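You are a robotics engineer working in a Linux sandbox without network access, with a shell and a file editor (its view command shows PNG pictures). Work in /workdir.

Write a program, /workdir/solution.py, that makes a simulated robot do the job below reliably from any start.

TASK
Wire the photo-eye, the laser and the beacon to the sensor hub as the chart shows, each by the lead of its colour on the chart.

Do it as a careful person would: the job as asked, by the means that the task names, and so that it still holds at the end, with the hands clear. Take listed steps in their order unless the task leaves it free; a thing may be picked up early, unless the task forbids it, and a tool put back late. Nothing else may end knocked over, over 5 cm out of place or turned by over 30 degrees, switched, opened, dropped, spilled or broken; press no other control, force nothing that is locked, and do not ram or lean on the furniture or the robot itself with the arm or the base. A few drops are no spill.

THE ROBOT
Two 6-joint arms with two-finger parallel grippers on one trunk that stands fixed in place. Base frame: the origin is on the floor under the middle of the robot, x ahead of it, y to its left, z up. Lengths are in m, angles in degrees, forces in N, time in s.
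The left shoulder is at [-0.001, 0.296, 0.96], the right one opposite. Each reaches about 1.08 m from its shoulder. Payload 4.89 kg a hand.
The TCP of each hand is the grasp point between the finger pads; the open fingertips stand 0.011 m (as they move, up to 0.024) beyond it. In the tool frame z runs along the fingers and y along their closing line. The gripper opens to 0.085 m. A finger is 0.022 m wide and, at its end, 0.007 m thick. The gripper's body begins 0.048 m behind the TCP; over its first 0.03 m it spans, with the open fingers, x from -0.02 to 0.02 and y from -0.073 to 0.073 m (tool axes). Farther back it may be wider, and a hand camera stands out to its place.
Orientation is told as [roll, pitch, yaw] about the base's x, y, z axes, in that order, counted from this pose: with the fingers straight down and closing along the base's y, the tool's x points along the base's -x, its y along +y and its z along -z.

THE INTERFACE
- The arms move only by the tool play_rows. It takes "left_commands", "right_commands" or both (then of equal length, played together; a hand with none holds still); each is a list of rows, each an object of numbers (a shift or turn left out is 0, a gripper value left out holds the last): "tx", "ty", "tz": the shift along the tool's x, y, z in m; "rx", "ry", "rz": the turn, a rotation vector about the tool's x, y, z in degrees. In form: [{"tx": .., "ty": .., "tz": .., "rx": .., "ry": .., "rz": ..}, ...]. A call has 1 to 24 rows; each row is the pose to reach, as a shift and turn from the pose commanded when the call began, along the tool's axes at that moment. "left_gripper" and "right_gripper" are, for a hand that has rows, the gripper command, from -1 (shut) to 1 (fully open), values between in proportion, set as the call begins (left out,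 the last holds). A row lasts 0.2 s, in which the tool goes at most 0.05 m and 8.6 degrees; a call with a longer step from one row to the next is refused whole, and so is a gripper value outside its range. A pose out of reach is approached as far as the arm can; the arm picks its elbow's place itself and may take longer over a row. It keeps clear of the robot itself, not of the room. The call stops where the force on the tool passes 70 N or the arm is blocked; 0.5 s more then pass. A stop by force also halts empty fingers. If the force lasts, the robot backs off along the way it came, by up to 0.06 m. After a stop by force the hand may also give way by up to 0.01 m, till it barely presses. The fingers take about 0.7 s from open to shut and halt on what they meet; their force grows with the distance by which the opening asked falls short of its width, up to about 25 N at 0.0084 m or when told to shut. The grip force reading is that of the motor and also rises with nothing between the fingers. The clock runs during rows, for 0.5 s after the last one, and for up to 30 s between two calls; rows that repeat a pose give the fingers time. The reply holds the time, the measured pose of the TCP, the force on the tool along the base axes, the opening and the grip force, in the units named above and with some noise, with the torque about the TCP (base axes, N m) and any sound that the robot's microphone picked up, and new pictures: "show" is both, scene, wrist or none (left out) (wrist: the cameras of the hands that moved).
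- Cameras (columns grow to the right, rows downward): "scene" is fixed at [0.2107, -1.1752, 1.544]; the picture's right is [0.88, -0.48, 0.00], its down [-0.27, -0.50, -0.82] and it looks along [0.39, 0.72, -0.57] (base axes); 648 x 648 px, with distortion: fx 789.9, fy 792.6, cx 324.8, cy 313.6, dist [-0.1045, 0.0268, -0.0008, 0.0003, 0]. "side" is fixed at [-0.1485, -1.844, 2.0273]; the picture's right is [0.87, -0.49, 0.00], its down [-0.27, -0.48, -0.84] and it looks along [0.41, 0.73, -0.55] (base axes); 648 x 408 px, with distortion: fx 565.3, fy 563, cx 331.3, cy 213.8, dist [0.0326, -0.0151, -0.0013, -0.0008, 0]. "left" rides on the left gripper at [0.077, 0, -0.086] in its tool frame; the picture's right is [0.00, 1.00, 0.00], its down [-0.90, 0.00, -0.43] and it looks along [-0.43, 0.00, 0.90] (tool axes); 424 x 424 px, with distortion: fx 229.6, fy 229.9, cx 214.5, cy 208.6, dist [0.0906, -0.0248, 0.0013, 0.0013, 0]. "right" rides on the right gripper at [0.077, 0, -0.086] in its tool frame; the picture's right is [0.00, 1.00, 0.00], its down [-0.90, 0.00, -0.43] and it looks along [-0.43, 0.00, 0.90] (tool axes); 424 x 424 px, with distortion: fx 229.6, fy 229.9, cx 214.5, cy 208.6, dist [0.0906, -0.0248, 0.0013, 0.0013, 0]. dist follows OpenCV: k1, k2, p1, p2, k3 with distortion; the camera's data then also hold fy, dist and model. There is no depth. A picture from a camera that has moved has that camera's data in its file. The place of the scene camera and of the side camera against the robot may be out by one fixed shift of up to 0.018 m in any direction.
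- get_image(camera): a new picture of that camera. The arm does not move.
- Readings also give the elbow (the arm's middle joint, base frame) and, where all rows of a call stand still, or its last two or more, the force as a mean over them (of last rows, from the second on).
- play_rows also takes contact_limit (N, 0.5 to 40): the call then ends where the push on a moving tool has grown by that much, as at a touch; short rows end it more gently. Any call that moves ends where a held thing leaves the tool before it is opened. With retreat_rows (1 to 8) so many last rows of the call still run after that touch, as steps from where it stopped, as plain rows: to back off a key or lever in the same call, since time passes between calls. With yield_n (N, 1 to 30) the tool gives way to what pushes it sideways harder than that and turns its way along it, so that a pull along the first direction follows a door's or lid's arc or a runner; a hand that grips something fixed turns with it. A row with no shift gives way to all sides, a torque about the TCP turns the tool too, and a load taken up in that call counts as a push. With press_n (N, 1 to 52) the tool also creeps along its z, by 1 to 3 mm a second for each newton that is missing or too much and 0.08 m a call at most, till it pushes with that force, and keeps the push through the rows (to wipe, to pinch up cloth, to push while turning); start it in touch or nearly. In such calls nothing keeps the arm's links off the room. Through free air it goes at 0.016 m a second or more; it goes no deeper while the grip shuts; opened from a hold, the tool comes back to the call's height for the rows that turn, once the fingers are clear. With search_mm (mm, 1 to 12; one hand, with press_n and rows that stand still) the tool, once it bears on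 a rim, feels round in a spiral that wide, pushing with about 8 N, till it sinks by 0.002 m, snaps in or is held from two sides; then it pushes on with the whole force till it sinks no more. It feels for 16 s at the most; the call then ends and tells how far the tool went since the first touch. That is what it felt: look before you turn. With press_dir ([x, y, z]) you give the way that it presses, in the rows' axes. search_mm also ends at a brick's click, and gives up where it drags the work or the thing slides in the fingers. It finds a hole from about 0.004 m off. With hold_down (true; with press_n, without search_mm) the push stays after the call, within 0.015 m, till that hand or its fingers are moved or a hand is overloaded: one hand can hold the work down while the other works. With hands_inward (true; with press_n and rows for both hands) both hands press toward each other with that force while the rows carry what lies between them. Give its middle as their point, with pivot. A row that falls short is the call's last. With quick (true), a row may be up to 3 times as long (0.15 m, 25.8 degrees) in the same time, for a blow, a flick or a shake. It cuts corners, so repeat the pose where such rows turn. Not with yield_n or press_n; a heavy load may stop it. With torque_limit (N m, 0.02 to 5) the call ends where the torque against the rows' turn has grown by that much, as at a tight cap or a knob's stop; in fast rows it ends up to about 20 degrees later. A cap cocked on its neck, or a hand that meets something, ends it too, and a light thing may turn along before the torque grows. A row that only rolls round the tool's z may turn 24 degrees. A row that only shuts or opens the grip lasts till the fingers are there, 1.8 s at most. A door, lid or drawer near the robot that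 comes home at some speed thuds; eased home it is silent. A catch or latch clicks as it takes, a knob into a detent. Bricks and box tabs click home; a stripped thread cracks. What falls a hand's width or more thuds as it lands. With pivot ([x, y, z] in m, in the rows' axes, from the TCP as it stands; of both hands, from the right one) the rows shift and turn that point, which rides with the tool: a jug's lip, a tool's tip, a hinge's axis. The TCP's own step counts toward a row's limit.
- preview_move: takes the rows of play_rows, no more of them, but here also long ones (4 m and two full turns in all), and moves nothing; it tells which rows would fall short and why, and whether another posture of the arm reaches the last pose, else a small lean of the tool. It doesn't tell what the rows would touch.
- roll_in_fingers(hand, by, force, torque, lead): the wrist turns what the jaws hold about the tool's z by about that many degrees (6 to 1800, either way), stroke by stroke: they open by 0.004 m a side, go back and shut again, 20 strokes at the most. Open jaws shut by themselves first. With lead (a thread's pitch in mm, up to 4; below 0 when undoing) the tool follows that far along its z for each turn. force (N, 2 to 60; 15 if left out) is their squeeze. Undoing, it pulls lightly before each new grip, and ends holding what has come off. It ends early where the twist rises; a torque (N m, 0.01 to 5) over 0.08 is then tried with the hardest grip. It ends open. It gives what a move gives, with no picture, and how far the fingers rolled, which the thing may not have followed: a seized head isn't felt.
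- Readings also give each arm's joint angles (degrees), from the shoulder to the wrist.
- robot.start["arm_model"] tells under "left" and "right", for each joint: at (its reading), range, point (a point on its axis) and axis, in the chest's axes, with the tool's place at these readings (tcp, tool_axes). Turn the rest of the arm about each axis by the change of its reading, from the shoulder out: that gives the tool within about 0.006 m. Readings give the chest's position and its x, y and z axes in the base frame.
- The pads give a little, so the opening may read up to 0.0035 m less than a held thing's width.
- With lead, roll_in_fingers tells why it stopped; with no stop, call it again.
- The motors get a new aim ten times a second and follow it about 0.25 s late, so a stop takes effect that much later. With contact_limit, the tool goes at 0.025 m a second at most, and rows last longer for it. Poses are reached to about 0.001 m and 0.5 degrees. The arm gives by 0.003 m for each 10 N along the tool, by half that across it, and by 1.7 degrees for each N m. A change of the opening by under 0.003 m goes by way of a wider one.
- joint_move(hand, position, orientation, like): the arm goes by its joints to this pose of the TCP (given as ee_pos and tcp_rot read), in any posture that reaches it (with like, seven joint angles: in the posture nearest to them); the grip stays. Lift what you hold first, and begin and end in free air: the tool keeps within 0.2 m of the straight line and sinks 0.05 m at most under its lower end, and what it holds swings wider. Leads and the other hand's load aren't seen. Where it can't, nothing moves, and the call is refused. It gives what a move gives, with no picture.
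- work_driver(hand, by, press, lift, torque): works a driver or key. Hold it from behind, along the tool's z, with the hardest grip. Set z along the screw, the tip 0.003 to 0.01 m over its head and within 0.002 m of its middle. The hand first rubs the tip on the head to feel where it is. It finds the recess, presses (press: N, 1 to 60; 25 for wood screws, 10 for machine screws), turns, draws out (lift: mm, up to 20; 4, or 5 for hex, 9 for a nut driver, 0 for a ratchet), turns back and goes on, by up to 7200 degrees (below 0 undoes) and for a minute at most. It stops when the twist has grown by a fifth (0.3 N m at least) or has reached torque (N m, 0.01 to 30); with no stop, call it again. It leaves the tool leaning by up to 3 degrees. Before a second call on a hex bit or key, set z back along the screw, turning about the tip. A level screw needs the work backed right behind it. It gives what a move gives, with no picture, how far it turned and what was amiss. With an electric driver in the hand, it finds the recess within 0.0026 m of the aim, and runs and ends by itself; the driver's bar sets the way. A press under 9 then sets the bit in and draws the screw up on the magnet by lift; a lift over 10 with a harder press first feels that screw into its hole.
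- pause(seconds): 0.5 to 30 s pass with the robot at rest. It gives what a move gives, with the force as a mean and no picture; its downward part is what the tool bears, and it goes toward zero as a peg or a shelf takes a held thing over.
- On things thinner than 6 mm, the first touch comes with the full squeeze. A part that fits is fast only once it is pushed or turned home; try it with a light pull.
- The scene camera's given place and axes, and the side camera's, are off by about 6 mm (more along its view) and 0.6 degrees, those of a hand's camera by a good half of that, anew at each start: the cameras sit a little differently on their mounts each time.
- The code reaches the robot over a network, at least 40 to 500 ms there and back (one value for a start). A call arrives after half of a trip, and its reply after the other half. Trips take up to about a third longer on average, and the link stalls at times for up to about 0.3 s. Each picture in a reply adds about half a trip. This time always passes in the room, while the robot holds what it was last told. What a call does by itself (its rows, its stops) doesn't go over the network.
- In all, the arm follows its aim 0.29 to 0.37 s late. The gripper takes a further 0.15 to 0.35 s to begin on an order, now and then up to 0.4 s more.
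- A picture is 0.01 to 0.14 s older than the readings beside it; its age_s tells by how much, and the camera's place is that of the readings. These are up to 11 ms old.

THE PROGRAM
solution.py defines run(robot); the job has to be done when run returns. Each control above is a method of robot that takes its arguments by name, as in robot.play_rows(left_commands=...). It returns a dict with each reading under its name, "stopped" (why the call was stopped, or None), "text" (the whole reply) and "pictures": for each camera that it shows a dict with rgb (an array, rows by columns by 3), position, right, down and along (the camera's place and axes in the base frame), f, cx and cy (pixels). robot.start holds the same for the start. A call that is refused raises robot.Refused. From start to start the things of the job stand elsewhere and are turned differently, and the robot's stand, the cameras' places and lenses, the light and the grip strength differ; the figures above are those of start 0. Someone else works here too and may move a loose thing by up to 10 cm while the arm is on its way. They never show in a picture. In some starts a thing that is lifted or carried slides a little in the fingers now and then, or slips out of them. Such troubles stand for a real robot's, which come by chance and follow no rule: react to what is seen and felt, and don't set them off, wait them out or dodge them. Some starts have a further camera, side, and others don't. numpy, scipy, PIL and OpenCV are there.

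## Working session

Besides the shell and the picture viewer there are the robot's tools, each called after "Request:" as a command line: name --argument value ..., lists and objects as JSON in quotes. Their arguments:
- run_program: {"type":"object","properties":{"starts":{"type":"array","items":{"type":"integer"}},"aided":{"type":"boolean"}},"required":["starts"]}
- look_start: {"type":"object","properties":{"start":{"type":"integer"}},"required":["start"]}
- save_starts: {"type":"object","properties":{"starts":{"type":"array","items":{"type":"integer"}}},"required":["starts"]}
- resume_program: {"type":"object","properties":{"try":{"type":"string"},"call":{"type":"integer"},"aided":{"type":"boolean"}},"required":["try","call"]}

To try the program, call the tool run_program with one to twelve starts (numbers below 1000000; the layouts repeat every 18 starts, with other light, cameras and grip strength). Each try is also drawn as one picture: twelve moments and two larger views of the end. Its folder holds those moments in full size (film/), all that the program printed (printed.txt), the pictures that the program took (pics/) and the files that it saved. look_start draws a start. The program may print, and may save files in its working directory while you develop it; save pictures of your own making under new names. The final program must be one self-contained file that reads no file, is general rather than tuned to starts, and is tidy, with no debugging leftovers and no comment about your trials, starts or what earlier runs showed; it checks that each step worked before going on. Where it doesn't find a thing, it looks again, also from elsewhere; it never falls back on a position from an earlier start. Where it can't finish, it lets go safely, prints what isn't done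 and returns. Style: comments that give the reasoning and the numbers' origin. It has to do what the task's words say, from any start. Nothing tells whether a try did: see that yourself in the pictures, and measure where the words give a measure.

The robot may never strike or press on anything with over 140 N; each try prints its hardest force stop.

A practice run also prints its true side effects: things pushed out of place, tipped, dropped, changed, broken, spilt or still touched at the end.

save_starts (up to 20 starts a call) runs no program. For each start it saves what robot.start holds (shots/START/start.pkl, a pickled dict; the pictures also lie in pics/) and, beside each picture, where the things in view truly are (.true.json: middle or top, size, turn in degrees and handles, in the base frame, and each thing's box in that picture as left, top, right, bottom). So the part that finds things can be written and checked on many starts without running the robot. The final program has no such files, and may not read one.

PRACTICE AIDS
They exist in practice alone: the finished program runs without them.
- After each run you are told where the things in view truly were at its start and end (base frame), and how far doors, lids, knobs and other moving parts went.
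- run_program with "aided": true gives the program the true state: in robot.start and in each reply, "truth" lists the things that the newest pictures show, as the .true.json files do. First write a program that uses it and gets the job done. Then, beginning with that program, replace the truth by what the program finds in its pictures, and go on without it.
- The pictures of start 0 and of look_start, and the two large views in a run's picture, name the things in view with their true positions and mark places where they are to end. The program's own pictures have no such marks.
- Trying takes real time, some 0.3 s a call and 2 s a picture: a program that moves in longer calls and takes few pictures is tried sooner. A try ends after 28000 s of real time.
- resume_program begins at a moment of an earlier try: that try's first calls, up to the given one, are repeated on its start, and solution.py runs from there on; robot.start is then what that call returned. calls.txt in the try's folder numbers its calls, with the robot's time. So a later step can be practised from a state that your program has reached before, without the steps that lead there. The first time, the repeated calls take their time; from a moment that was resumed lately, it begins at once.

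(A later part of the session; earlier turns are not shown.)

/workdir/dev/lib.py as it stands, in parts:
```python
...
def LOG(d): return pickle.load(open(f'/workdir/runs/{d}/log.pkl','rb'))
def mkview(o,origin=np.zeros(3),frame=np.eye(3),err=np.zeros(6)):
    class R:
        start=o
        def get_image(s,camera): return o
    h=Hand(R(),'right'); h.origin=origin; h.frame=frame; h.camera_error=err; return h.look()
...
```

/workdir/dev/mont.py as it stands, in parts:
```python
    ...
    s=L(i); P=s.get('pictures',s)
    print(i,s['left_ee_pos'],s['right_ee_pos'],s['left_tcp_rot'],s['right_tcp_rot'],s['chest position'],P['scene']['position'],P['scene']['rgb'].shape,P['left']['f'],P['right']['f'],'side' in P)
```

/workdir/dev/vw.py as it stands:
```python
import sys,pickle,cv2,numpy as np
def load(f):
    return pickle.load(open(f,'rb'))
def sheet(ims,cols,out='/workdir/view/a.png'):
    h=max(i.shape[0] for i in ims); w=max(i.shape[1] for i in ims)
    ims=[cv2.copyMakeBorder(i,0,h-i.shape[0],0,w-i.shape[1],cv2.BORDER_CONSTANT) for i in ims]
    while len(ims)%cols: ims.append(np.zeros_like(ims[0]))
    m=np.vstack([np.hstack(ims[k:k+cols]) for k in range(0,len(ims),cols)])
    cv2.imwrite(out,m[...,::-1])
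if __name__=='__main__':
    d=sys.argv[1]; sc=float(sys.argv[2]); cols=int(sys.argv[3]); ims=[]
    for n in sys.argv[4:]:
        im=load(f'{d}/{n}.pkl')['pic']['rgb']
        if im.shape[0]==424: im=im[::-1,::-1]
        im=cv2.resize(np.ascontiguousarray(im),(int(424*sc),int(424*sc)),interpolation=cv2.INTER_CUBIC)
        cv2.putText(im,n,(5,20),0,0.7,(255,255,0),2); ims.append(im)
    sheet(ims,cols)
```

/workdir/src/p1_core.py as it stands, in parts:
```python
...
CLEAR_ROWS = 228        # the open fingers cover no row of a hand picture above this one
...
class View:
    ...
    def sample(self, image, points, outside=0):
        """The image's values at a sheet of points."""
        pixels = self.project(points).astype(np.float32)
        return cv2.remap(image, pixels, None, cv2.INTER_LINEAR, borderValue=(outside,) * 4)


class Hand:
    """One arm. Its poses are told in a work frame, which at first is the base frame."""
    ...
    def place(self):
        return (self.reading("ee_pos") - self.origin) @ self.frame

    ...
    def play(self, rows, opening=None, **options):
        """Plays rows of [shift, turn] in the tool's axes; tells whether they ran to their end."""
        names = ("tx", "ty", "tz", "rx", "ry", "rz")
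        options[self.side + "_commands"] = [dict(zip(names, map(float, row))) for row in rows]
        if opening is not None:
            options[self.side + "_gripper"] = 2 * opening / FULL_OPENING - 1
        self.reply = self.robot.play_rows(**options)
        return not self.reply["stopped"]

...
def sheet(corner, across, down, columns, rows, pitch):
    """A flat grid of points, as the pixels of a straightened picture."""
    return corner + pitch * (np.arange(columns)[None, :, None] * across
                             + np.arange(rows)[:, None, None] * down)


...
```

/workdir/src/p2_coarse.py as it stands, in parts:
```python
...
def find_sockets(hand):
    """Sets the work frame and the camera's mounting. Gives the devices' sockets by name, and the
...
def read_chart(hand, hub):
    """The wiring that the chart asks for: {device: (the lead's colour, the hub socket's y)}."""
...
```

Request:
run_program --starts '[0,7,9,12]' --aided true

```text
start 0: the program ran to its end; ended at 478 s after 264 calls; force stops 0; side effects: none; picture: runs/008_start0/film.png
truly, at the start (base frame, m): yellow lead middle [0.711, -0.235, 0.724]; yellow plug middle [0.747, -0.013, 0.727], turned -9.0 degrees; yellow plug middle [0.667, -0.454, 0.727], turned 167.0 degrees; green lead middle [0.688, -0.344, 0.723]; green plug middle [0.649, -0.126, 0.727], turned 7.0 degrees; green plug middle [0.725, -0.562, 0.727], turned -176.0 degrees; orange lead middle [0.795, -0.385, 0.723]; orange plug middle [0.793, -0.161, 0.727], turned 1.0 degrees; orange plug middle [0.798, -0.608, 0.727], turned -179.0 degrees; folded orange t-shirt middle [0.773, 0.204, 0.751], turned -89.0 degrees; folded yellow t-shirt middle [0.77, 0.208, 0.73], turned -91.0 degrees
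truly, at the end (base frame, m): yellow lead middle [0.719, -0.212, 0.747]; yellow plug middle [0.814, -0.065, 0.766], turned -90.0 degrees; yellow plug middle [0.814, -0.328, 0.766], turned -90.0 degrees; green lead middle [0.718, -0.311, 0.744]; green plug middle [0.811, -0.167, 0.765], turned -85.0 degrees; green plug middle [0.811, -0.418, 0.765], turned -88.0 degrees; orange lead middle [0.728, -0.391, 0.755]; orange plug middle [0.814, -0.282, 0.766], turned 90.0 degrees; orange plug middle [0.814, -0.554, 0.766], turned 88.0 degrees; folded orange t-shirt middle [0.773, 0.204, 0.751], turned -89.0 degrees; folded yellow t-shirt middle [0.77, 0.208, 0.73], turned -91.0 degrees
e on the tool changed by as much as was asked; the commanded pose now lies on the row's line, as far along as the tool got
270 5 {'y': (np.float64(0.484), np.True_), 'g': (np.float64(0.472), np.True_), 'o': (np.float64(0.489), np.True_)} [(np.float64(-21.6), np.float64(0.85)), (np.float64(-22.0), np.float64(0.83)), (np.float64(-24.3), np.float64(0.82)), (np.float64(-24.0), np.float64(0.83))]
Drawing the orange lead clear. [-0.069 -0.184  0.004] -71 0.016 [-0.12  -0.175  0.016]
310 5 {'y': (np.float64(0.482), np.True_), 'g': (np.float64(0.47), np.True_), 'o': (np.float64(0.491), np.True_)} [(np.float64(-21.9), np.float64(0.85)), (np.float64(-21.9), np.float64(0.82)), (np.float64(-24.3), np.float64(0.82)), (np.float64(-24.1), np.float64(0.83))]
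Drawing the orange lead clear. [-0.118 -0.132  0.003] -80 0.016 [-0.155 -0.105  0.015]
348 5 {'y': (np.float64(0.479), np.True_), 'g': (np.float64(0.47), np.True_), 'o': (np.float64(0.462), np.True_)} [(np.float64(-21.9), np.float64(0.84)), (np.float64(-22.2), np.float64(0.83)), (np.float64(-24.4), np.float64(0.83)), (np.float64(-24.0), np.float64(0.83))]
Drawing the orange lead clear. [-0.148 -0.097  0.003] -87 0.016 [-0.155 -0.035  0.015]
387 5 {'y': (np.float64(0.478), np.True_), 'g': (np.float64(0.468), np.True_), 'o': (np.float64(0.475), np.True_)} [(np.float64(-22.0), np.float64(0.85)), (np.float64(-22.1), np.float64(0.82)), (np.float64(-24.5), np.float64(0.83)), (np.float64(-24.1), np.float64(0.83))]
Plugging the orange lead in at y = 0.028. [-0.158  0.286  0.008] 69
   hover [-0.0017 -0.0036  0.0097] -1 3 0.86
   push [-0.0213  0.0283  0.0619] snap [-0.1  0.6 -0.9]
432 5 {'y': (np.float64(0.482), np.True_), 'g': (np.float64(0.464), np.True_), 'o': (np.float64(0.476), np.True_)} [(np.float64(-22.2), np.float64(0.84)), (np.float64(-21.9), np.float64(0.82)), (np.float64(-24.2), np.float64(0.82)), (np.float64(-23.9), np.float64(0.83)), (np.float64(-21.8), np.float64(0.78))]
Plugging the orange lead in at y = -0.244. [-0.144 -0.187  0.007] -78
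   hover [-0.0019  0.0036  0.0116] -1 5 0.85
   push [-0.0218 -0.2443  0.0627] snap [-3.4  2.6  0.7]
478 5 {'y': (np.float64(0.487), np.True_), 'g': (np.float64(0.466), np.True_), 'o': (np.float64(0.496), np.True_)} [(np.float64(-21.7), np.float64(0.83)), (np.float64(-22.4), np.float64(0.82)), (np.float64(-24.2), np.float64(0.82)), (np.float64(-24.2), np.float64(0.83)), (np.float64(-21.7), np.float64(0.78)), (np.float64(-21.8), np.float64(0.74))]
All three devices are wired.

start 7: the program ran to its end; ended at 2103 s after 942 calls; force stops 0; side effects: none; picture: runs/008_start7/film.png
truly, at the start (base frame, m): yellow lead middle [0.636, -0.186, 0.723]; yellow plug middle [0.618, 0.036, 0.727], turned 5.0 degrees; yellow plug middle [0.655, -0.409, 0.727], turned -175.0 degrees; green lead middle [0.617, -0.312, 0.723]; green plug middle [0.603, -0.088, 0.727], turned 4.0 degrees; green plug middle [0.63, -0.535, 0.727], turned -176.0 degrees; orange lead middle [0.685, -0.305, 0.723]; orange plug middle [0.671, -0.082, 0.727], turned 4.0 degrees; orange plug middle [0.7, -0.529, 0.727], turned -176.0 degrees; folded orange t-shirt middle [0.673, 0.254, 0.751], turned -89.0 degrees
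truly, at the end (base frame, m): yellow lead middle [0.615, -0.137, 0.745]; yellow plug middle [0.714, -0.016, 0.766], turned -89.0 degrees; yellow plug middle [0.713, -0.278, 0.765], turned -90.0 degrees; green lead middle [0.612, -0.243, 0.75]; green plug middle [0.714, -0.116, 0.766], turned 91.0 degrees; green plug middle [0.714, -0.368, 0.766], turned 90.0 degrees; orange lead middle [0.625, -0.356, 0.751]; orange plug middle [0.712, -0.233, 0.765], turned -92.0 degrees; orange plug middle [0.713, -0.505, 0.766], turned -90.0 degrees; folded orange t-shirt middle [0.673, 0.254, 0.751], turned -89.0 degrees; folded yellow t-shirt middle [0.67, 0.257, 0.73], turned -91.0 degrees
True_), 'g': (np.float64(0.476), np.True_), 'o': (np.float64(0.472), np.True_)} [(np.float64(-22.6), np.float64(0.85)), (np.float64(-21.9), np.float64(0.81)), (np.float64(-22.0), np.float64(0.82)), (np.float64(-21.2), np.float64(0.82))]
Drawing the orange lead clear. [-0.274  0.144  0.003] -71 0.016 [-0.26   0.14   0.015]
1908 12 {'y': (np.float64(0.486), np.True_), 'g': (np.float64(0.474), np.True_), 'o': (np.float64(0.47), np.True_)} [(np.float64(-22.6), np.float64(0.83)), (np.float64(-22.1), np.float64(0.81)), (np.float64(-22.2), np.float64(0.83)), (np.float64(-21.3), np.float64(0.82))]
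Plugging the orange lead in at y = 0.031. [-0.269  0.258  0.009] 91
   hover [ 0.0007 -0.0027  0.009 ] 2 4 0.85
   push [-0.0232  0.0309  0.0617] snap [-0.8  0.8 -0.4]
1967 5 {'y': (np.float64(0.482), np.True_), 'g': (np.float64(0.472), np.True_), 'o': (np.float64(0.474), np.True_)} [(np.float64(-21.8), np.float64(0.84)), (np.float64(-22.4), np.float64(0.79)), (np.float64(-22.1), np.float64(0.83)), (np.float64(-21.2), np.float64(0.81)), (np.float64(-22.0), np.float64(0.76))]
Drawing the orange lead clear. [-0.065  0.024  0.009] -30 0.016 [-0.155 -0.07   0.047]
The grasp failed, with the fingers 0.0161 m open at [-0.061  0.026  0.057].
2000 5 {'y': (np.float64(0.487), np.True_), 'g': (np.float64(0.476), np.True_), 'o': (np.float64(0.468), np.True_)} [(np.float64(-22.2), np.float64(0.84)), (np.float64(-22.4), np.float64(0.81)), (np.float64(-22.0), np.float64(0.83)), (np.float64(-20.8), np.float64(0.8)), (np.float64(-24.0), np.float64(0.79))]
Drawing the orange lead clear. [-0.064 -0.042  0.003] -60 0.016 [-0.19  -0.035  0.034]
2049 5 {'y': (np.float64(0.488), np.True_), 'g': (np.float64(0.476), np.True_), 'o': (np.float64(0.478), np.True_)} [(np.float64(-22.2), np.float64(0.84)), (np.float64(-22.6), np.float64(0.8)), (np.float64(-22.1), np.float64(0.83)), (np.float64(-21.3), np.float64(0.83)), (np.float64(-23.9), np.float64(0.78))]
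Plugging the orange lead in at y = -0.242. [-0.151 -0.099  0.007] -54
   hover [-0.0024  0.0027  0.0089] -1 9 0.88
   push [-0.0215 -0.2414  0.0617] snap [-2.6  2.3  2.4]
2102 5 {'y': (np.float64(0.495), np.True_), 'g': (np.float64(0.476), np.True_), 'o': (np.float64(0.493), np.True_)} [(np.float64(-22.4), np.float64(0.84)), (np.float64(-22.9), np.float64(0.81)), (np.float64(-22.0), np.float64(0.83)), (np.float64(-21.3), np.float64(0.83)), (np.float64(-23.9), np.float64(0.78)), (np.float64(-21.7), np.float64(0.78))]
All three devices are wired.

start 9: the program ran to its end; ended at 1741 s after 758 calls; force stops 0; side effects: none; picture: runs/008_start9/film.png
truly, at the start (base frame, m): yellow lead middle [0.752, -0.263, 0.726]; yellow plug middle [0.729, -0.043, 0.727], turned 14.0 degrees; yellow plug middle [0.704, -0.473, 0.727], turned 153.0 degrees; green lead middle [0.619, -0.294, 0.723]; green plug middle [0.626, -0.07, 0.727], turned -2.0 degrees; green plug middle [0.613, -0.517, 0.727], turned 178.0 degrees; orange lead middle [0.754, -0.33, 0.725]; orange plug middle [0.756, -0.108, 0.727], turned 0.0 degrees; orange plug middle [0.717, -0.547, 0.727], turned 162.0 degrees
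truly, at the end (base frame, m): yellow lead middle [0.668, -0.207, 0.748]; yellow plug middle [0.763, -0.066, 0.766], turned 92.0 degrees; yellow plug middle [0.764, -0.327, 0.766], turned 90.0 degrees; green lead middle [0.661, -0.282, 0.746]; green plug middle [0.763, -0.166, 0.766], turned -87.0 degrees; green plug middle [0.763, -0.416, 0.766], turned -93.0 degrees; orange lead middle [0.666, -0.412, 0.75]; orange plug middle [0.764, -0.283, 0.766], turned -90.0 degrees; orange plug middle [0.764, -0.555, 0.766], turned -90.0 degrees; folded orange t-shirt middle [0.723, 0.204, 0.751], turned -89.0 degrees; folded yellow t-shirt middle [0.72, 0.208, 0.73], turned -91.0 degrees
032  0.003] 75 0.016 [-0.225 -0.035  0.015]
1497 5 {'y': (np.float64(0.48), np.True_), 'g': (np.float64(0.472), np.True_), 'o': (np.float64(0.472), np.True_)} [(np.float64(-23.4), np.float64(0.85)), (np.float64(-24.4), np.float64(0.83)), (np.float64(-23.0), np.float64(0.82)), (np.float64(-22.6), np.float64(0.83))]
Drawing the orange lead clear. [-0.2    0.034  0.003] 56 0.016 [-0.225  0.035  0.015]
1542 5 {'y': (np.float64(0.482), np.True_), 'g': (np.float64(0.475), np.True_), 'o': (np.float64(0.47), np.True_)} [(np.float64(-23.5), np.float64(0.85)), (np.float64(-24.0), np.float64(0.83)), (np.float64(-23.1), np.float64(0.81)), (np.float64(-22.5), np.float64(0.83))]
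Plugging the orange lead in at y = 0.029. [-0.247  0.118  0.007] 110
   hover [ 0.0012 -0.0046  0.0113] 2 6 0.85
   push [-0.0231  0.0284  0.0624] snap [-1.5 -0.2 -0.5]
1599 5 {'y': (np.float64(0.484), np.True_), 'g': (np.float64(0.472), np.True_), 'o': (np.float64(0.478), np.True_)} [(np.float64(-23.5), np.float64(0.85)), (np.float64(-24.7), np.float64(0.82)), (np.float64(-23.3), np.float64(0.83)), (np.float64(-22.5), np.float64(0.83)), (np.float64(-22.8), np.float64(0.78))]
Pushing the yellow plug home.
   push [-0.0233 -0.0164  0.0647] None [-5.3  1.1  0. ]
1638 5 {'y': (np.float64(0.484), np.True_), 'g': (np.float64(0.472), np.True_), 'o': (np.float64(0.48), np.True_)} [(np.float64(-23.5), np.float64(0.85)), (np.float64(-23.0), np.float64(0.82)), (np.float64(-23.2), np.float64(0.82)), (np.float64(-22.4), np.float64(0.83)), (np.float64(-22.6), np.float64(0.78))]
Drawing the orange lead clear. [-0.243 -0.23   0.003] 75 0.016 [-0.225 -0.21   0.015]
1684 5 {'y': (np.float64(0.482), np.True_), 'g': (np.float64(0.474), np.True_), 'o': (np.float64(0.487), np.True_)} [(np.float64(-23.1), np.float64(0.85)), (np.float64(-23.0), np.float64(0.83)), (np.float64(-22.9), np.float64(0.82)), (np.float64(-22.6), np.float64(0.83)), (np.float64(-22.3), np.float64(0.79))]
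Plugging the orange lead in at y = -0.244. [-0.225 -0.264  0.007] -85
   hover [-0.0002  0.0051  0.0137] 0 8 0.85
   push [-0.0212 -0.244   0.0622] snap [-2.2  3.3  0.6]
1740 5 {'y': (np.float64(0.482), np.True_), 'g': (np.float64(0.474), np.True_), 'o': (np.float64(0.502), np.True_)} [(np.float64(-23.3), np.float64(0.85)), (np.float64(-22.9), np.float64(0.83)), (np.float64(-23.2), np.float64(0.82)), (np.float64(-22.5), np.float64(0.83)), (np.float64(-22.7), np.float64(0.78)), (np.float64(-22.0), np.float64(0.76))]
All three devices are wired.

start 12: the program ran to its end; ended at 1376 s after 632 calls; force stops 0; side effects: none; picture: runs/008_start12/film.png
truly, at the start (base frame, m): yellow lead middle [0.695, -0.194, 0.723]; yellow plug middle [0.66, 0.027, 0.727], turned 11.0 degrees; yellow plug middle [0.745, -0.413, 0.727], turned -160.0 degrees; green lead middle [0.629, -0.342, 0.723]; green plug middle [0.607, -0.119, 0.727], turned 6.0 degrees; green plug middle [0.651, -0.564, 0.727], turned -174.0 degrees; orange lead middle [0.707, -0.341, 0.724]; orange plug middle [0.716, -0.121, 0.728], turned -11.0 degrees; orange plug middle [0.712, -0.564, 0.727], turned 178.0 degrees; folded orange t-shirt middle [0.723, 0.254, 0.751], turned -89.0 degrees; folded yellow t-shirt middle [0.72, 0.257, 0.73], turned -91.0 degrees
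truly, at the end (base frame, m): yellow lead middle [0.684, -0.181, 0.74]; yellow plug middle [0.763, -0.017, 0.766], turned -86.0 degrees; yellow plug middle [0.764, -0.278, 0.766], turned -89.0 degrees; green lead middle [0.671, -0.259, 0.746]; green plug middle [0.764, -0.116, 0.766], turned -89.0 degrees; green plug middle [0.764, -0.368, 0.766], turned -90.0 degrees; orange lead middle [0.685, -0.337, 0.747]; orange plug middle [0.764, -0.233, 0.766], turned 90.0 degrees; orange plug middle [0.763, -0.504, 0.766], turned -93.0 degrees; folded orange t-shirt middle [0.723, 0.254, 0.751], turned -89.0 degrees; folded yellow t-shirt middle [0.72, 0.257, 0.73], turned -91.0 degrees
loat64(0.87))]
Drawing the yellow lead clear. [-0.203  0.283  0.003] -82 0.016 [-0.155  0.105  0.024]
1102 5 {'y': (np.float64(0.488), np.True_), 'g': (np.float64(0.464), np.True_), 'o': (np.float64(0.468), np.True_)} [(np.float64(-22.8), np.float64(0.87))]
Plugging the yellow lead in at y = -0.015. [-0.105 -0.017  0.007] -53
   hover [-0.0022  0.0028  0.0084] 0 7 0.9
   push [-0.023  -0.0161  0.062 ] snap [-1.9 -0.7  0.3]
1156 5 {'y': (np.float64(0.48), np.True_), 'g': (np.float64(0.466), np.True_), 'o': (np.float64(0.454), np.True_)} [(np.float64(-22.5), np.float64(0.86)), (np.float64(-22.0), np.float64(0.83))]
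Plugging the green lead in at y = 0.147. [-0.221  0.147  0.007] 94
   hover [-0.0003 -0.0001  0.    ] 1 13 0.91
   push [-0.022   0.1467  0.0612] snap [-1.2 -2.7 -0.7]
1211 5 {'y': (np.float64(0.48), np.True_), 'g': (np.float64(0.47), np.True_), 'o': (np.float64(0.454), np.True_)} [(np.float64(-22.7), np.float64(0.85)), (np.float64(-22.0), np.float64(0.84)), (np.float64(-22.4), np.float64(0.84))]
Plugging the green lead in at y = -0.105. [-0.171 -0.194  0.006] -82
   hover [-0.0001 -0.0007 -0.0016] 0 10 0.92
   push [-0.0215 -0.106   0.0626] snap [-0.9 -0.2 -0.1]
1266 5 {'y': (np.float64(0.479), np.True_), 'g': (np.float64(0.472), np.True_), 'o': (np.float64(0.453), np.True_)} [(np.float64(-21.9), np.float64(0.86)), (np.float64(-22.4), np.float64(0.83)), (np.float64(-22.1), np.float64(0.83)), (np.float64(-21.6), np.float64(0.84))]
Plugging the orange lead in at y = 0.029. [-0.164  0.381  0.007] 100
   hover [-0.0008  0.0067 -0.0157] 0 -4 0.84
   push [-0.0202  0.0289  0.0619] snap [-15.1   1.8   2. ]
1322 5 {'y': (np.float64(0.479), np.True_), 'g': (np.float64(0.474), np.True_), 'o': (np.float64(0.469), np.True_)} [(np.float64(-22.4), np.float64(0.84)), (np.float64(-21.9), np.float64(0.83)), (np.float64(-22.2), np.float64(0.83)), (np.float64(-21.2), np.float64(0.84)), (np.float64(-22.4), np.float64(0.79))]
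Plugging the orange lead in at y = -0.243. [-0.142 -0.089  0.006] -89
   hover [-0.0003  0.0049  0.0136] -1 9 0.87
   push [-0.0233 -0.2432  0.0617] snap [-1.7  0.8 -0.8]
1375 5 {'y': (np.float64(0.489), np.True_), 'g': (np.float64(0.472), np.True_), 'o': (np.float64(0.498), np.True_)} [(np.float64(-22.3), np.float64(0.82)), (np.float64(-22.3), np.float64(0.83)), (np.float64(-22.1), np.float64(0.83)), (np.float64(-21.4), np.float64(0.84)), (np.float64(-22.4), np.float64(0.78)), (np.float64(-21.9), np.float64(0.73))]
All three devices are wired.
```

```bash
cd /workdir; for s in 0 12 9 7; do echo "=== $s"; sed -e 's/np.float64//g; s/np.True_/T/g; s/np.False_/F/g; s/; the commanded pose.*//' runs/008_start$s/printed.txt | grep -v "^[0-9]* 5 {" | cut -c1-170 | head -60; done; ls -la runs/008_start7; df -h /workdir | tail -1
```

```text
=== 0
{'photo-eye': ('yellow', [(0.2458064117828822), (-0.01668355772254163)]), 'laser': ('green', [(0.14595805305926837), (-0.10671619120424135)]), 'beacon': ('orange', [(0.02
Plugging the yellow lead in at y = 0.246. [-0.084  0.292  0.007] 85
   hover [-0.0007 -0.0031  0.0086] 0 2 0.87
   push [-0.0207  0.2456  0.0617] snap [-2.2 -0.5  2.2]
Plugging the yellow lead in at y = -0.017. [-0.165 -0.1    0.006] -80
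   hover [-0.0013  0.002   0.0061] -1 6 0.9
   push [-0.0211 -0.0167  0.0618] snap [-1.  -0.7  0.3]
Plugging the green lead in at y = 0.146. [-0.181  0.181  0.007] 98
   hover [-0.0006  0.0005 -0.0002] 0 11 0.9
   push [-0.0218  0.1458  0.0623] snap [-2.4  0.   2.7]
Plugging the green lead in at y = -0.107. [-0.118 -0.195  0.007] -66
   hover [-0.0002 -0.0016 -0.0031] -1 7 0.92
   push [-0.0213 -0.1067  0.0625] snap [-0.4 -0.5 -0.3]
Drawing the orange lead clear. [-0.036  0.091  0.003] 86 0.016 [-0.225  0.105  0.039]
Drawing the orange lead ended early: stopped in row 11 (right hand): the force on the tool changed by as much as was asked
Drawing the orange lead clear. [-0.069 -0.184  0.004] -71 0.016 [-0.12  -0.175  0.016]
Drawing the orange lead clear. [-0.118 -0.132  0.003] -80 0.016 [-0.155 -0.105  0.015]
Drawing the orange lead clear. [-0.148 -0.097  0.003] -87 0.016 [-0.155 -0.035  0.015]
Plugging the orange lead in at y = 0.028. [-0.158  0.286  0.008] 69
   hover [-0.0017 -0.0036  0.0097] -1 3 0.86
   push [-0.0213  0.0283  0.0619] snap [-0.1  0.6 -0.9]
Plugging the orange lead in at y = -0.244. [-0.144 -0.187  0.007] -78
   hover [-0.0019  0.0036  0.0116] -1 5 0.85
   push [-0.0218 -0.2443  0.0627] snap [-3.4  2.6  0.7]
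All three devices are wired.
=== 12
{'photo-eye': ('yellow', [(0.2469439737168139), (-0.015422756333908062)]), 'laser': ('green', [(0.14699819883557838), (-0.10541022794801648)]), 'beacon': ('orange', [(0.0
Plugging the yellow lead in at y = 0.247. [-0.118  0.283  0.007] 103
   hover [ 0.0006 -0.0025  0.0079] 0 9 0.88
   push [-0.0222  0.2466  0.0618] snap [-2.5 -2.   1.7]
Drawing the yellow lead clear. [-0.07  -0.051  0.003] -75 0.016 [-0.225  0.035  0.018]
185 12 {'y': ((0.476), T), 'g': ((0.278), False), 'o': ((0.466), T)} [((-22.3), (0.86))]
Drawing the yellow lead clear. [-0.204  0.005  0.003] -74 0.016 [-0.155  0.035  0.021]
The grasp failed, with the fingers 0.0165 m open at [-0.204  0.005  0.027].
253 12 {'y': ((0.476), T), 'g': ((0.206), False), 'o': ((0.468), T)} [((-22.2), (0.86))]
Drawing the yellow lead clear. [-0.21   0.148  0.003] -89 0.016 [-0.19   0.14   0.018]
The grasp failed, with the fingers 0.0156 m open at [-0.212  0.146  0.038].
318 12 {'y': ((0.474), T), 'g': ((0.198), False), 'o': ((0.468), T)} [((-22.4), (0.86))]
Drawing the yellow lead clear. [-0.192 -0.032  0.007] -71 0.027 [-0.155  0.     0.021]
The grasp failed, with the fingers 0.0266 m open at [-0.192 -0.031  0.031].
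388 12 {'y': ((0.474), T), 'g': ((0.204), False), 'o': ((0.468), T)} [((-22.4), (0.86))]
Drawing the yellow lead clear. [-0.209  0.037  0.003] -82 0.016 [-0.155  0.07   0.021]
The grasp failed, with the fingers 0.0166 m open at [-0.209  0.037  0.032].
453 12 {'y': ((0.482), T), 'g': ((0.206), False), 'o': ((0.468), T)} [((-22.3), (0.86))]
Drawing the yellow lead clear. [-0.21   0.074  0.003] 88 0.016 [-0.12   0.07   0.021]
The grasp failed, with the fingers 0.0163 m open at [-0.211  0.075  0.028].
520 12 {'y': ((0.474), T), 'g': ((0.206), False), 'o': ((0.464), T)} [((-22.2), (0.86))]
Drawing the yellow lead clear. [-0.212  0.108  0.003] 87 0.016 [-0.12  0.14  0.02]
The grasp failed, with the fingers 0.0157 m open at [-0.213  0.108  0.028].
589 12 {'y': ((0.474), T), 'g': ((0.286), False), 'o': ((0.466), T)} [((-22.3), (0.86))]
Drawing the yellow lead clear. [-0.21   0.148  0.004] -89 0.016 [-0.19   0.14   0.018]
The grasp failed, with the fingers 0.0160 m open at [-0.21   0.148  0.038].
655 12 {'y': ((0.472), T), 'g': ((0.288), False), 'o': ((0.466), T)} [((-22.5), (0.86))]
Drawing the yellow lead clear. [-0.19  -0.032  0.007] -69 0.027 [-0.155  0.     0.019]
The grasp failed, with the fingers 0.0269 m open at [-0.189 -0.032  0.027].
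Drawing the yellow lead clear. [-0.203  0.002  0.003] -72 0.016 [-0.155  0.035  0.019]
The grasp failed, with the fingers 0.0156 m open at [-0.204  0.002  0.028].
Drawing the yellow lead clear. [-0.198  0.205  0.003] 50 0.016 [-0.12   0.245  0.015]
Drawing the yellow lead clear. [-0.182  0.204  0.003] -80 0.016 [-0.19   0.175  0.015]
Drawing the yellow lead clear. [-0.168  0.234  0.005] 54 0.016 [-0.155  0.245  0.017]
Drawing the yellow lead clear. [-0.165  0.177  0.003] -75 0.016 [-0.19   0.175  0.015]
Drawing the yellow lead clear. [-0.18   0.08   0.003] -85 0.016 [-0.12   0.105  0.018]
Drawing the yellow lead clear. [-0.14   0.131  0.003] -72 0.016 [-0.19   0.105  0.018]
Drawing the yellow lead clear. [-0.157  0.056  0.003] -63 0.016 [-0.155  0.245  0.018]
Drawing the yellow lead clear. [-0.203  0.283  0.003] -82 0.016 [-0.155  0.105  0.024]
Plugging the yellow lead in at y = -0.015. [-0.105 -0.017  0.007] -53
   hover [-0.0022  0.0028  0.0084] 0 7 0.9
   push [-0.023  -0.0161  0.062 ] snap [-1.9 -0.7  0.3]
Plugging the green lead in at y = 0.147. [-0.221  0.147  0.007] 94
   hover [-0.0003 -0.0001  0.    ] 1 13 0.91
   push [-0.022   0.1467  0.0612] snap [-1.2 -2.7 -0.7]
Plugging the green lead in at y = -0.105. [-0.171 -0.194  0.006] -82
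   hover [-0.0001 -0.0007 -0.0016] 0 10 0.92
   push [-0.0215 -0.106   0.0626] snap [-0.9 -0.2 -0.1]
Plugging the orange lead in at y = 0.029. [-0.164  0.381  0.007] 100
   hover [-0.0008  0.0067 -0.0157] 0 -4 0.84
   push [-0.0202  0.0289  0.0619] snap [-15.1   1.8   2. ]
Plugging the orange lead in at y = -0.243. [-0.142 -0.089  0.006] -89
   hover [-0.0003  0.0049  0.0136] -1 9 0.87
   push [-0.0233 -0.2432  0.0617] snap [-1.7  0.8 -0.8]
All three devices are wired.
=== 9
{'photo-eye': ('yellow', [(0.24594429187010697), (-0.016549576171010626)]), 'laser': ('green', [(0.14599416305240925), (-0.10667854302274142)]), 'beacon': ('orange', [(0.
Drawing the yellow lead clear. [-0.074 -0.157  0.007] 66 0.027 [-0.26  -0.595  0.019]
130 7 {'y': ((0.464), T), 'g': ((0.464), T), 'o': ((0.464), T)} []
Drawing the yellow lead clear. [-0.19  -0.327  0.003] 77 0.016 [-0.155 -0.28   0.019]
Drawing the yellow lead clear. [-0.153 -0.283  0.003] 84 0.016 [-0.26  -0.245  0.015]
Drawing the yellow lead clear. [-0.262 -0.302  0.003] 90 0.016 [-0.225 -0.315  0.015]
Drawing the yellow lead clear. [-0.226 -0.26   0.003] -86 0.016 [-0.19  -0.245  0.02 ]
Drawing the yellow lead clear. [-0.189 -0.263  0.003] 83 0.016 [-0.155 -0.245  0.018]
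Drawing the yellow lead clear. [-0.169 -0.353  0.003] 69 0.016 [-0.12  -0.315  0.018]
Drawing the yellow lead clear. [-0.154 -0.41   0.003] 80 0.016 [-0.155 -0.385  0.015]
Drawing the yellow lead clear. [-0.194 -0.204  0.003] 89 0.016 [-0.155 -0.21   0.018]
Drawing the yellow lead clear. [-0.154 -0.249  0.003] -90 0.016 [-0.12  -0.245  0.018]
584 12 {'y': ((0.464), T), 'g': ((0.464), T), 'o': ((0.332), False)} []
Drawing the yellow lead clear. [-0.117 -0.333  0.004] 77 0.016 [-0.12  -0.315  0.018]
666 12 {'y': ((0.288), False), 'g': ((0.466), T), 'o': ((0.338), False)} []
Drawing the yellow lead clear. [-0.121 -0.302  0.003] 83 0.016 [-0.19  -0.35   0.018]
748 12 {'y': ((0.464), T), 'g': ((0.464), T), 'o': ((0.34), False)} []
Drawing the yellow lead clear. [-0.188 -0.38   0.006] -85 0.016 [-0.19  -0.35   0.019]
832 12 {'y': ((0.464), T), 'g': ((0.464), T), 'o': ((0.334), False)} []
Drawing the yellow lead clear. [-0.196 -0.414  0.003] -86 0.016 [-0.12  -0.385  0.015]
The grasp failed, with the fingers 0.0163 m open at [-0.196 -0.414  0.038].
906 12 {'y': ((0.466), T), 'g': ((0.46), T), 'o': ((0.336), False)} []
Drawing the yellow lead clear. [-0.166 -0.116  0.004] 70 0.016 [-0.225 -0.105  0.023]
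Plugging the yellow lead in at y = 0.246. [-0.228 -0.037  0.007] 93
   hover [ 0.0003 -0.0011  0.004 ] -1 8 0.88
   push [-0.0213  0.2461  0.0625] snap [-1.  -0.4 -0.4]
1039 12 {'y': ((0.48), T), 'g': ((0.304), False), 'o': ((0.472), T)} [((-23.0), (0.85))]
Drawing the yellow lead clear. [-0.181  0.011  0.003] 81 0.016 [-0.26   0.175  0.018]
1123 12 {'y': ((0.476), T), 'g': ((0.264), False), 'o': ((0.468), T)} [((-22.9), (0.84))]
Plugging the yellow lead in at y = -0.017. [-0.282  0.049  0.01 ] -82
   hover [0.0001 0.0029 0.0058] -1 7 0.89
   push [-0.0208 -0.0161  0.0622] snap [-1.2  0.9  0.3]
1210 12 {'y': ((0.484), T), 'g': ((0.27), False), 'o': ((0.472), T)} [((-23.0), (0.85)), ((-22.6), (0.83))]
Plugging the green lead in at y = 0.146. [-0.154  0.242  0.007] 94
   hover [0.     0.0005 0.    ] 0 9 0.9
   push [-0.0216  0.1461  0.062 ] snap [-0.7  0.6 -0.4]
Drawing the green lead clear. [-0.204 -0.065  0.003] 78 0.016 [-0.12  -0.07   0.018]
Plugging the green lead in at y = -0.107. [-0.114 -0.191  0.007] -77
   hover [ 0.0003 -0.0009 -0.0014] 0 7 0.92
   push [-0.0225 -0.1061  0.0623] snap [-0.7 -0.2  0.4]
Drawing the orange lead clear. [-0.114  0.066  0.005] 65 0.016 [-0.225  0.07   0.03 ]
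Drawing the orange lead ended early: stopped in row 7 (right hand): the force on the tool changed by as much as was asked
1448 12 {'y': ((0.482), T), 'g': ((0.478), T), 'o': ((0.35), False)} [((-23.3), (0.84)), ((-24.1), (0.83)), ((-23.1), (0.82)), ((-22.4), (0.83))]
Drawing the orange lead clear. [-0.174 -0.032  0.003] 75 0.016 [-0.225 -0.035  0.015]
Drawing the orange lead clear. [-0.2    0.034  0.003] 56 0.016 [-0.225  0.035  0.015]
Plugging the orange lead in at y = 0.029. [-0.247  0.118  0.007] 110
   hover [ 0.0012 -0.0046  0.0113] 2 6 0.85
   push [-0.0231  0.0284  0.0624] snap [-1.5 -0.2 -0.5]
Pushing the yellow plug home.
   push [-0.0233 -0.0164  0.0647] None [-5.3  1.1  0. ]
Drawing the orange lead clear. [-0.243 -0.23   0.003] 75 0.016 [-0.225 -0.21   0.015]
Plugging the orange lead in at y = -0.244. [-0.225 -0.264  0.007] -85
   hover [-0.0002  0.0051  0.0137] 0 8 0.85
   push [-0.0212 -0.244   0.0622] snap [-2.2  3.3  0.6]
All three devices are wired.
=== 7
{'photo-eye': ('yellow', [(0.24837783460242174), (-0.014288868514447323)]), 'laser': ('green', [(0.14837385536901168), (-0.10427961421875623)]), 'beacon': ('orange', [(0.
Plugging the yellow lead in at y = 0.248. [-0.112  0.294  0.007] 97
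   hover [ 0.0008 -0.0015  0.0068] 0 3 0.87
   push [-0.0219  0.2485  0.062 ] snap [-0.9 -0.8 -0.4]
Drawing the yellow lead clear. [-0.152  0.137  0.003] 82 0.016 [-0.12   0.14   0.026]
Drawing the yellow lead clear. [-0.11  -0.037  0.003] -74 0.016 [-0.19   0.     0.018]
The grasp failed, with the fingers 0.0156 m open at [-0.109 -0.036  0.026].
Drawing the yellow lead clear. [-0.156  0.141  0.003] -87 0.016 [-0.12   0.105  0.019]
Drawing the yellow lead clear. [-0.104  0.002  0.003] -86 0.016 [-0.19   0.07   0.018]
295 7 {'y': ((0.476), T), 'g': ((0.463), T), 'o': ((0.466), T)} [((-22.5), (0.86))]
Drawing the yellow lead clear. [-0.169  0.014  0.003] -59 0.016 [-0.19   0.     0.015]
Plugging the yellow lead in at y = -0.014. [-0.185 -0.069  0.007] -78
   hover [-0.0015  0.002   0.0053] -1 5 0.9
   push [-0.022  -0.0139  0.0615] snap [-0.8  0.   0.4]
Drawing the green lead clear. [-0.118 -0.072  0.003] -80 0.016 [-0.12  -0.035  0.015]
Drawing the green lead clear. [-0.108 -0.13   0.003] 85 0.016 [-0.12  -0.105  0.015]
515 12 {'y': ((0.482), T), 'g': ((0.334), False), 'o': ((0.466), T)} [((-22.5), (0.83)), ((-21.9), (0.83))]
Drawing the green lead clear. [-0.168  0.063  0.003] -84 0.016 [-0.225  0.07   0.015]
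Drawing the green lead clear. [-0.182  0.172  0.003] 59 0.016 [-0.19   0.175  0.015]
Plugging the green lead in at y = 0.148. [-0.189  0.231  0.007] 84
   hover [ 0.0005  0.002  -0.001 ] 0 7 0.9
   push [-0.0213  0.1483  0.062 ] snap [ 0.6  0.1 -3.1]
691 12 {'y': ((0.488), T), 'g': ((0.474), T), 'o': ((0.488), False)} [((-22.2), (0.83)), ((-21.6), (0.83)), ((-21.9), (0.82))]
Plugging the green lead in at y = -0.104. [-0.139 -0.197  0.007] -74
   hover [-0.0003 -0.0008 -0.0013] 0 9 0.91
   push [-0.0197 -0.1039  0.0617] snap [-0.7  0.1  1.2]
780 12 {'y': ((0.488), T), 'g': ((0.48), T), 'o': ((0.496), False)} [((-22.4), (0.84)), ((-21.9), (0.82)), ((-22.0), (0.82)), ((-21.2), (0.81))]
Drawing the orange lead clear. [-0.063  0.067  0.003] 82 0.016 [-0.26   0.105  0.046]
Drawing the orange lead clear. [-0.204  0.121  0.003] -12 0.016 [-0.225  0.175  0.015]
Drawing the orange lead clear. [-0.215  0.147  0.016] 71 0.016 [-0.225  0.14   0.028]
The orange lead is not where it was seen.
937 12 {'y': ((0.486), T), 'g': ((0.476), T), 'o': ((0.494), False)} [((-22.5), (0.83)), ((-21.8), (0.83)), ((-22.1), (0.83)), ((-21.2), (0.81))]
Drawing the orange lead clear. [-0.117  0.178  0.003] 11 0.016 [-0.225  0.175  0.027]
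Drawing the orange lead ended early: stopped in row 10 (right hand): the force on the tool changed by as much as was asked
1016 12 {'y': ((0.476), T), 'g': ((0.48), T), 'o': ((0.404), False)} [((-24.2), (0.83)), ((-25.6), (0.82)), ((-22.1), (0.83)), ((-21.1), (0.79))]
Pushing the yellow plug home.
   push [-0.0222 -0.0142  0.0641] None [-2.1  2.2  0.3]
1088 12 {'y': ((0.478), T), 'g': ((0.478), T), 'o': ((0.474), False)} [((-24.5), (0.83)), ((-22.0), (0.82)), ((-22.1), (0.83)), ((-21.2), (0.8))]
Pushing the yellow plug home.
   push [-0.0227  0.2488  0.0627] None [-0.1 -0.4 -0.6]
1159 12 {'y': ((0.484), T), 'g': ((0.472), T), 'o': ((0.47), False)} [((-22.4), (0.83)), ((-21.9), (0.83)), ((-22.3), (0.83)), ((-21.2), (0.79))]
Drawing the orange lead clear. [-0.187  0.129  0.004] -52 0.016 [-0.19   0.14   0.016]
1236 12 {'y': ((0.482), T), 'g': ((0.474), T), 'o': ((0.474), T)} [((-22.4), (0.83)), ((-22.1), (0.82)), ((-22.0), (0.83)), ((-21.2), (0.8))]
Drawing the orange lead clear. [-0.168  0.102  0.013] -53 0.016 [-0.26   0.105  0.025]
1317 12 {'y': ((0.484), T), 'g': ((0.48), T), 'o': ((0.324), F)} [((-22.4), (0.83)), ((-22.0), (0.81)), ((-21.9), (0.83)), ((-21.5), (0.83))]
Drawing the orange lead clear. [-0.266  0.089  0.003] -35 0.016 [-0.26   0.105  0.015]
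1392 12 {'y': ((0.486), T), 'g': ((0.474), T), 'o': ((0.308), False)} [((-22.3), (0.83)), ((-21.9), (0.82)), ((-21.9), (0.83)), ((-21.5), (0.83))]
Drawing the orange lead clear. [-0.233  0.094  0.011] -3 0.016 [-0.225  0.105  0.023]
1470 12 {'y': ((0.482), T), 'g': ((0.48), T), 'o': ((0.422), False)} [((-22.4), (0.83)), ((-21.9), (0.82)), ((-22.2), (0.83)), ((-21.5), (0.82))]
Drawing the orange lead clear. [-0.255  0.288  0.003] -4 0.016 [-0.26   0.245  0.015]
Drawing the orange lead clear. [-0.262  0.258  0.003] 78 0.016 [-0.26   0.21   0.015]
Drawing the orange lead clear. [-0.258  0.212  0.003] 88 0.016 [-0.26   0.21   0.015]
Drawing the orange lead clear. [-0.254  0.176  0.003] -56 0.016 [-0.26   0.175  0.015]
Drawing the orange lead clear. [-0.27   0.247  0.003] -79 0.016 [-0.26   0.245  0.015]
Drawing the orange lead clear. [-0.252  0.218  0.003] 86 0.016 [-0.26   0.21   0.015]
Drawing the orange lead clear. [-0.254  0.179  0.003] -63 0.016 [-0.26   0.175  0.015]
Drawing the orange lead clear. [-0.264  0.286  0.014] -90 0.027 [-0.26   0.245  0.026]
Drawing the orange lead clear. [-0.274  0.144  0.003] -71 0.016 [-0.26   0.14   0.015]
1908 12 {'y': ((0.486), T), 'g': ((0.474), T), 'o': ((0.47), T)} [((-22.6), (0.83)), ((-22.1), (0.81)), ((-22.2), (0.83)), ((-21.3), (0.82))]
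Plugging the orange lead in at y = 0.031. [-0.269  0.258  0.009] 91
total 181688
drwxr-xr-x  4 agent agent      4096 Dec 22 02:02 .
drwxr-xr-x 18 agent agent      4096 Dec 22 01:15 ..
-rw-r--r--  1 agent agent     21054 Jan  1  1970 calls.txt
drwxr-xr-x  2 agent agent      4096 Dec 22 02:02 film
-rw-r--r--  1 agent agent   1188966 Jan  1  1970 film.png
-rw-r--r--  1 agent agent 184724324 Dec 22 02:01 log.pkl
drwxr-xr-x  2 agent agent     24576 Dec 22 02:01 pics
-rw-r--r--  1 agent agent     13261 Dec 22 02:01 printed.txt
-rw-r--r--  1 agent agent     51885 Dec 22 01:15 solution.py
/dev/vda        252G  2.5G   79G   3% /
```

View /workdir/runs/008_start0/film.png

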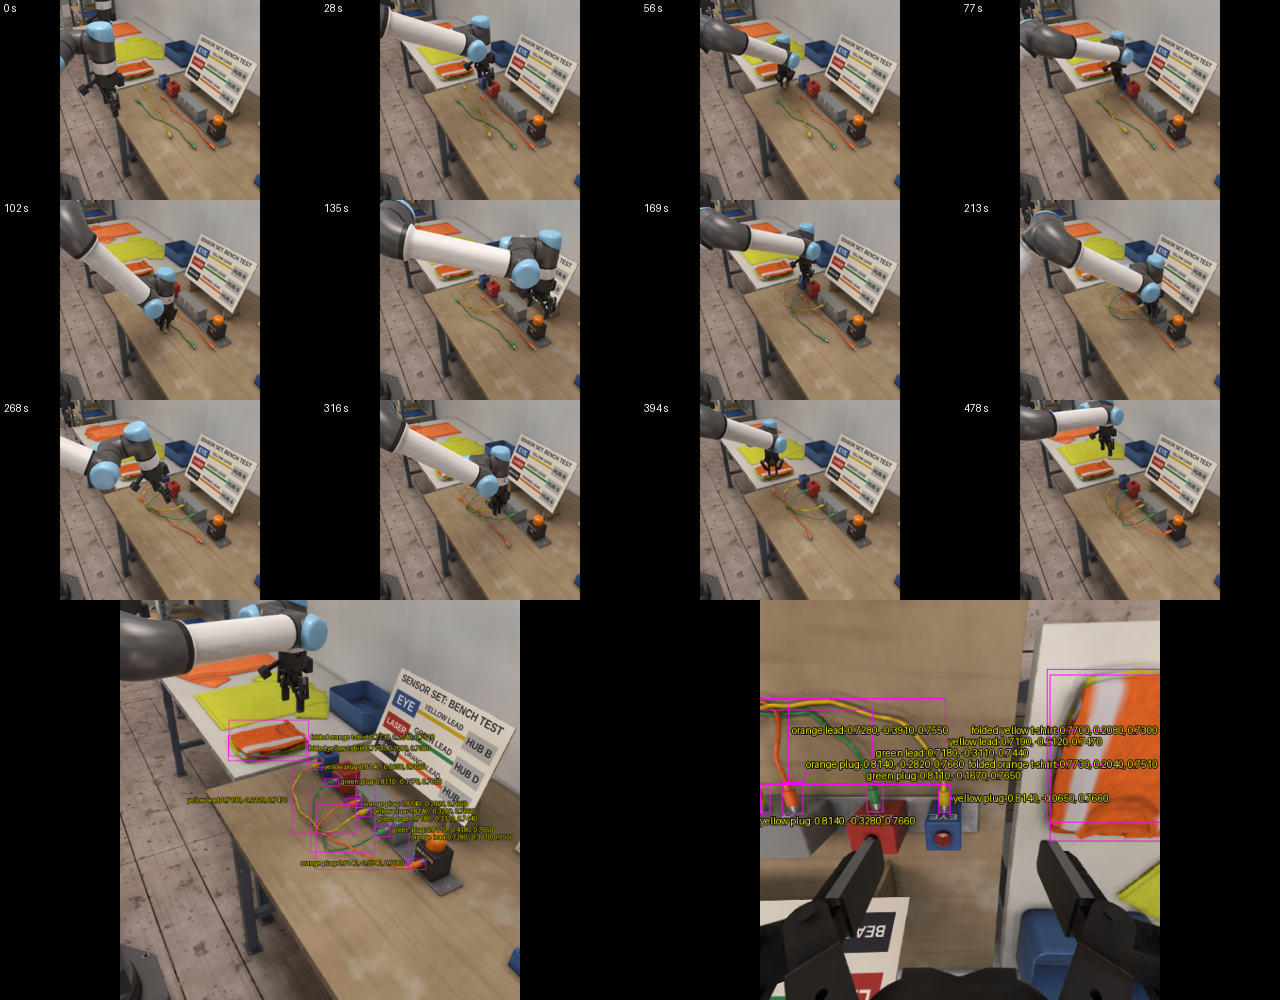

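```bash
cd /workdir/dev && cat >> lib.py <<'EOF'
class Replay:
    def __init__(s,log): s.log=log; s.start=log[0][2]; s.k=1; s.Refused=Exception
    def __getattr__(s,n):
        def g(**k):
            m,kk,o=s.log[s.k]; assert m==n,(m,n,s.k); s.k+=1; return o
        return g
def calib(log):
    r=Replay(log); r.k=next(i for i,(n,k,o) in enumerate(log) if 'right_commands' in k); h=Hand(r,'right'); own,hub=find_sockets(h); read_chart(h,hub); return h,own,hub,r.k
def episodes(log,h,k0):
    """list of (kind, index, data): surveys (views) and near pictures"""
    out=[]
    for i in range(k0,len(log)):
        n,k,o=log[i]
        if n=='get_image' and 'right' in o['pictures']:
            v=mkview(o,h.origin,h.frame,h.camera_error); v.o=o; v.i=i
            if o['right_opening']>0.07:
                if out and out[-1][0]=='survey': out[-1][1].append(v)
                else: out.append(('survey',[v]))
            else: out.append(('near',v))
    return out
def mosaic(views,pitch=0.002):
    pts=sheet(np.array([0.04,0.42,0.003]),-Y,-X,int(1.16/pitch),int(0.38/pitch),pitch)
    im=np.zeros(pts.shape,np.uint8); best=np.full(pts.shape[:2],9.)
    for v in views:
        m=np.ones(v.rgb.shape[:2],np.float32); m[CLEAR_ROWS:]=0
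        d=np.where(v.sample(m,pts)>0.99,np.linalg.norm(pts-v.place,axis=-1)+(0.3 if v.place[0]<-0.25 else 0),9); w=d<best; im[w]=v.sample(v.rgb,pts)[w]; best=np.minimum(best,d)
    return im
def mpx(p,pitch=0.002): return (int(round((0.42-p[1])/pitch)),int(round((0.04-p[0])/pitch)))
EOF
cat > story.py <<'EOF'
from lib import *
d=sys.argv[1]; a=int(sys.argv[2]) if len(sys.argv)>2 else 0; b=int(sys.argv[3]) if len(sys.argv)>3 else 15
log=LOG(d); h,own,hub,k0=calib(log); E=episodes(log,h,k0); S=[e[1] for e in E if e[0]=='survey']; ims=[]
for n,vs in list(enumerate(S))[a:b]:
    im=mosaic(vs[:7]); end=S[n+1][0].i if n+1<len(S) else len(log); last=None
    for m,k,o in log[vs[-1].i:end]:
        if m=='play_rows' and o['right_opening']<0.0152:
            p=(np.array(o['right_ee_pos'])-h.origin)@h.frame
            if last is None: cv2.circle(im,mpx(p),5,(0,0,255),1)
            else: cv2.line(im,mpx(last),mpx(p),(0,0,255),1)
            last=p
    cv2.putText(im,f"{n} t={vs[0].o['time']:.0f} c{vs[0].i}",(400,180),0,0.5,(255,255,255),1); ims.append(im)
vsheet(ims,3)
EOF
python story.py 008_start9 0 24
```

```text
Traceback (most recent call last):
  File "/workdir/dev/story.py", line 3, in <module>
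    log=LOG(d); h,own,hub,k0=calib(log); E=episodes(log,h,k0); S=[e[1] for e in E if e[0]=='survey']; ims=[]
                                           ~~~~~~~~^^^^^^^^^^
  File "/workdir/dev/lib.py", line 56, in episodes
    if o['right_opening']>0.07:
       ~^^^^^^^^^^^^^^^^^
KeyError: 'right_opening'
```

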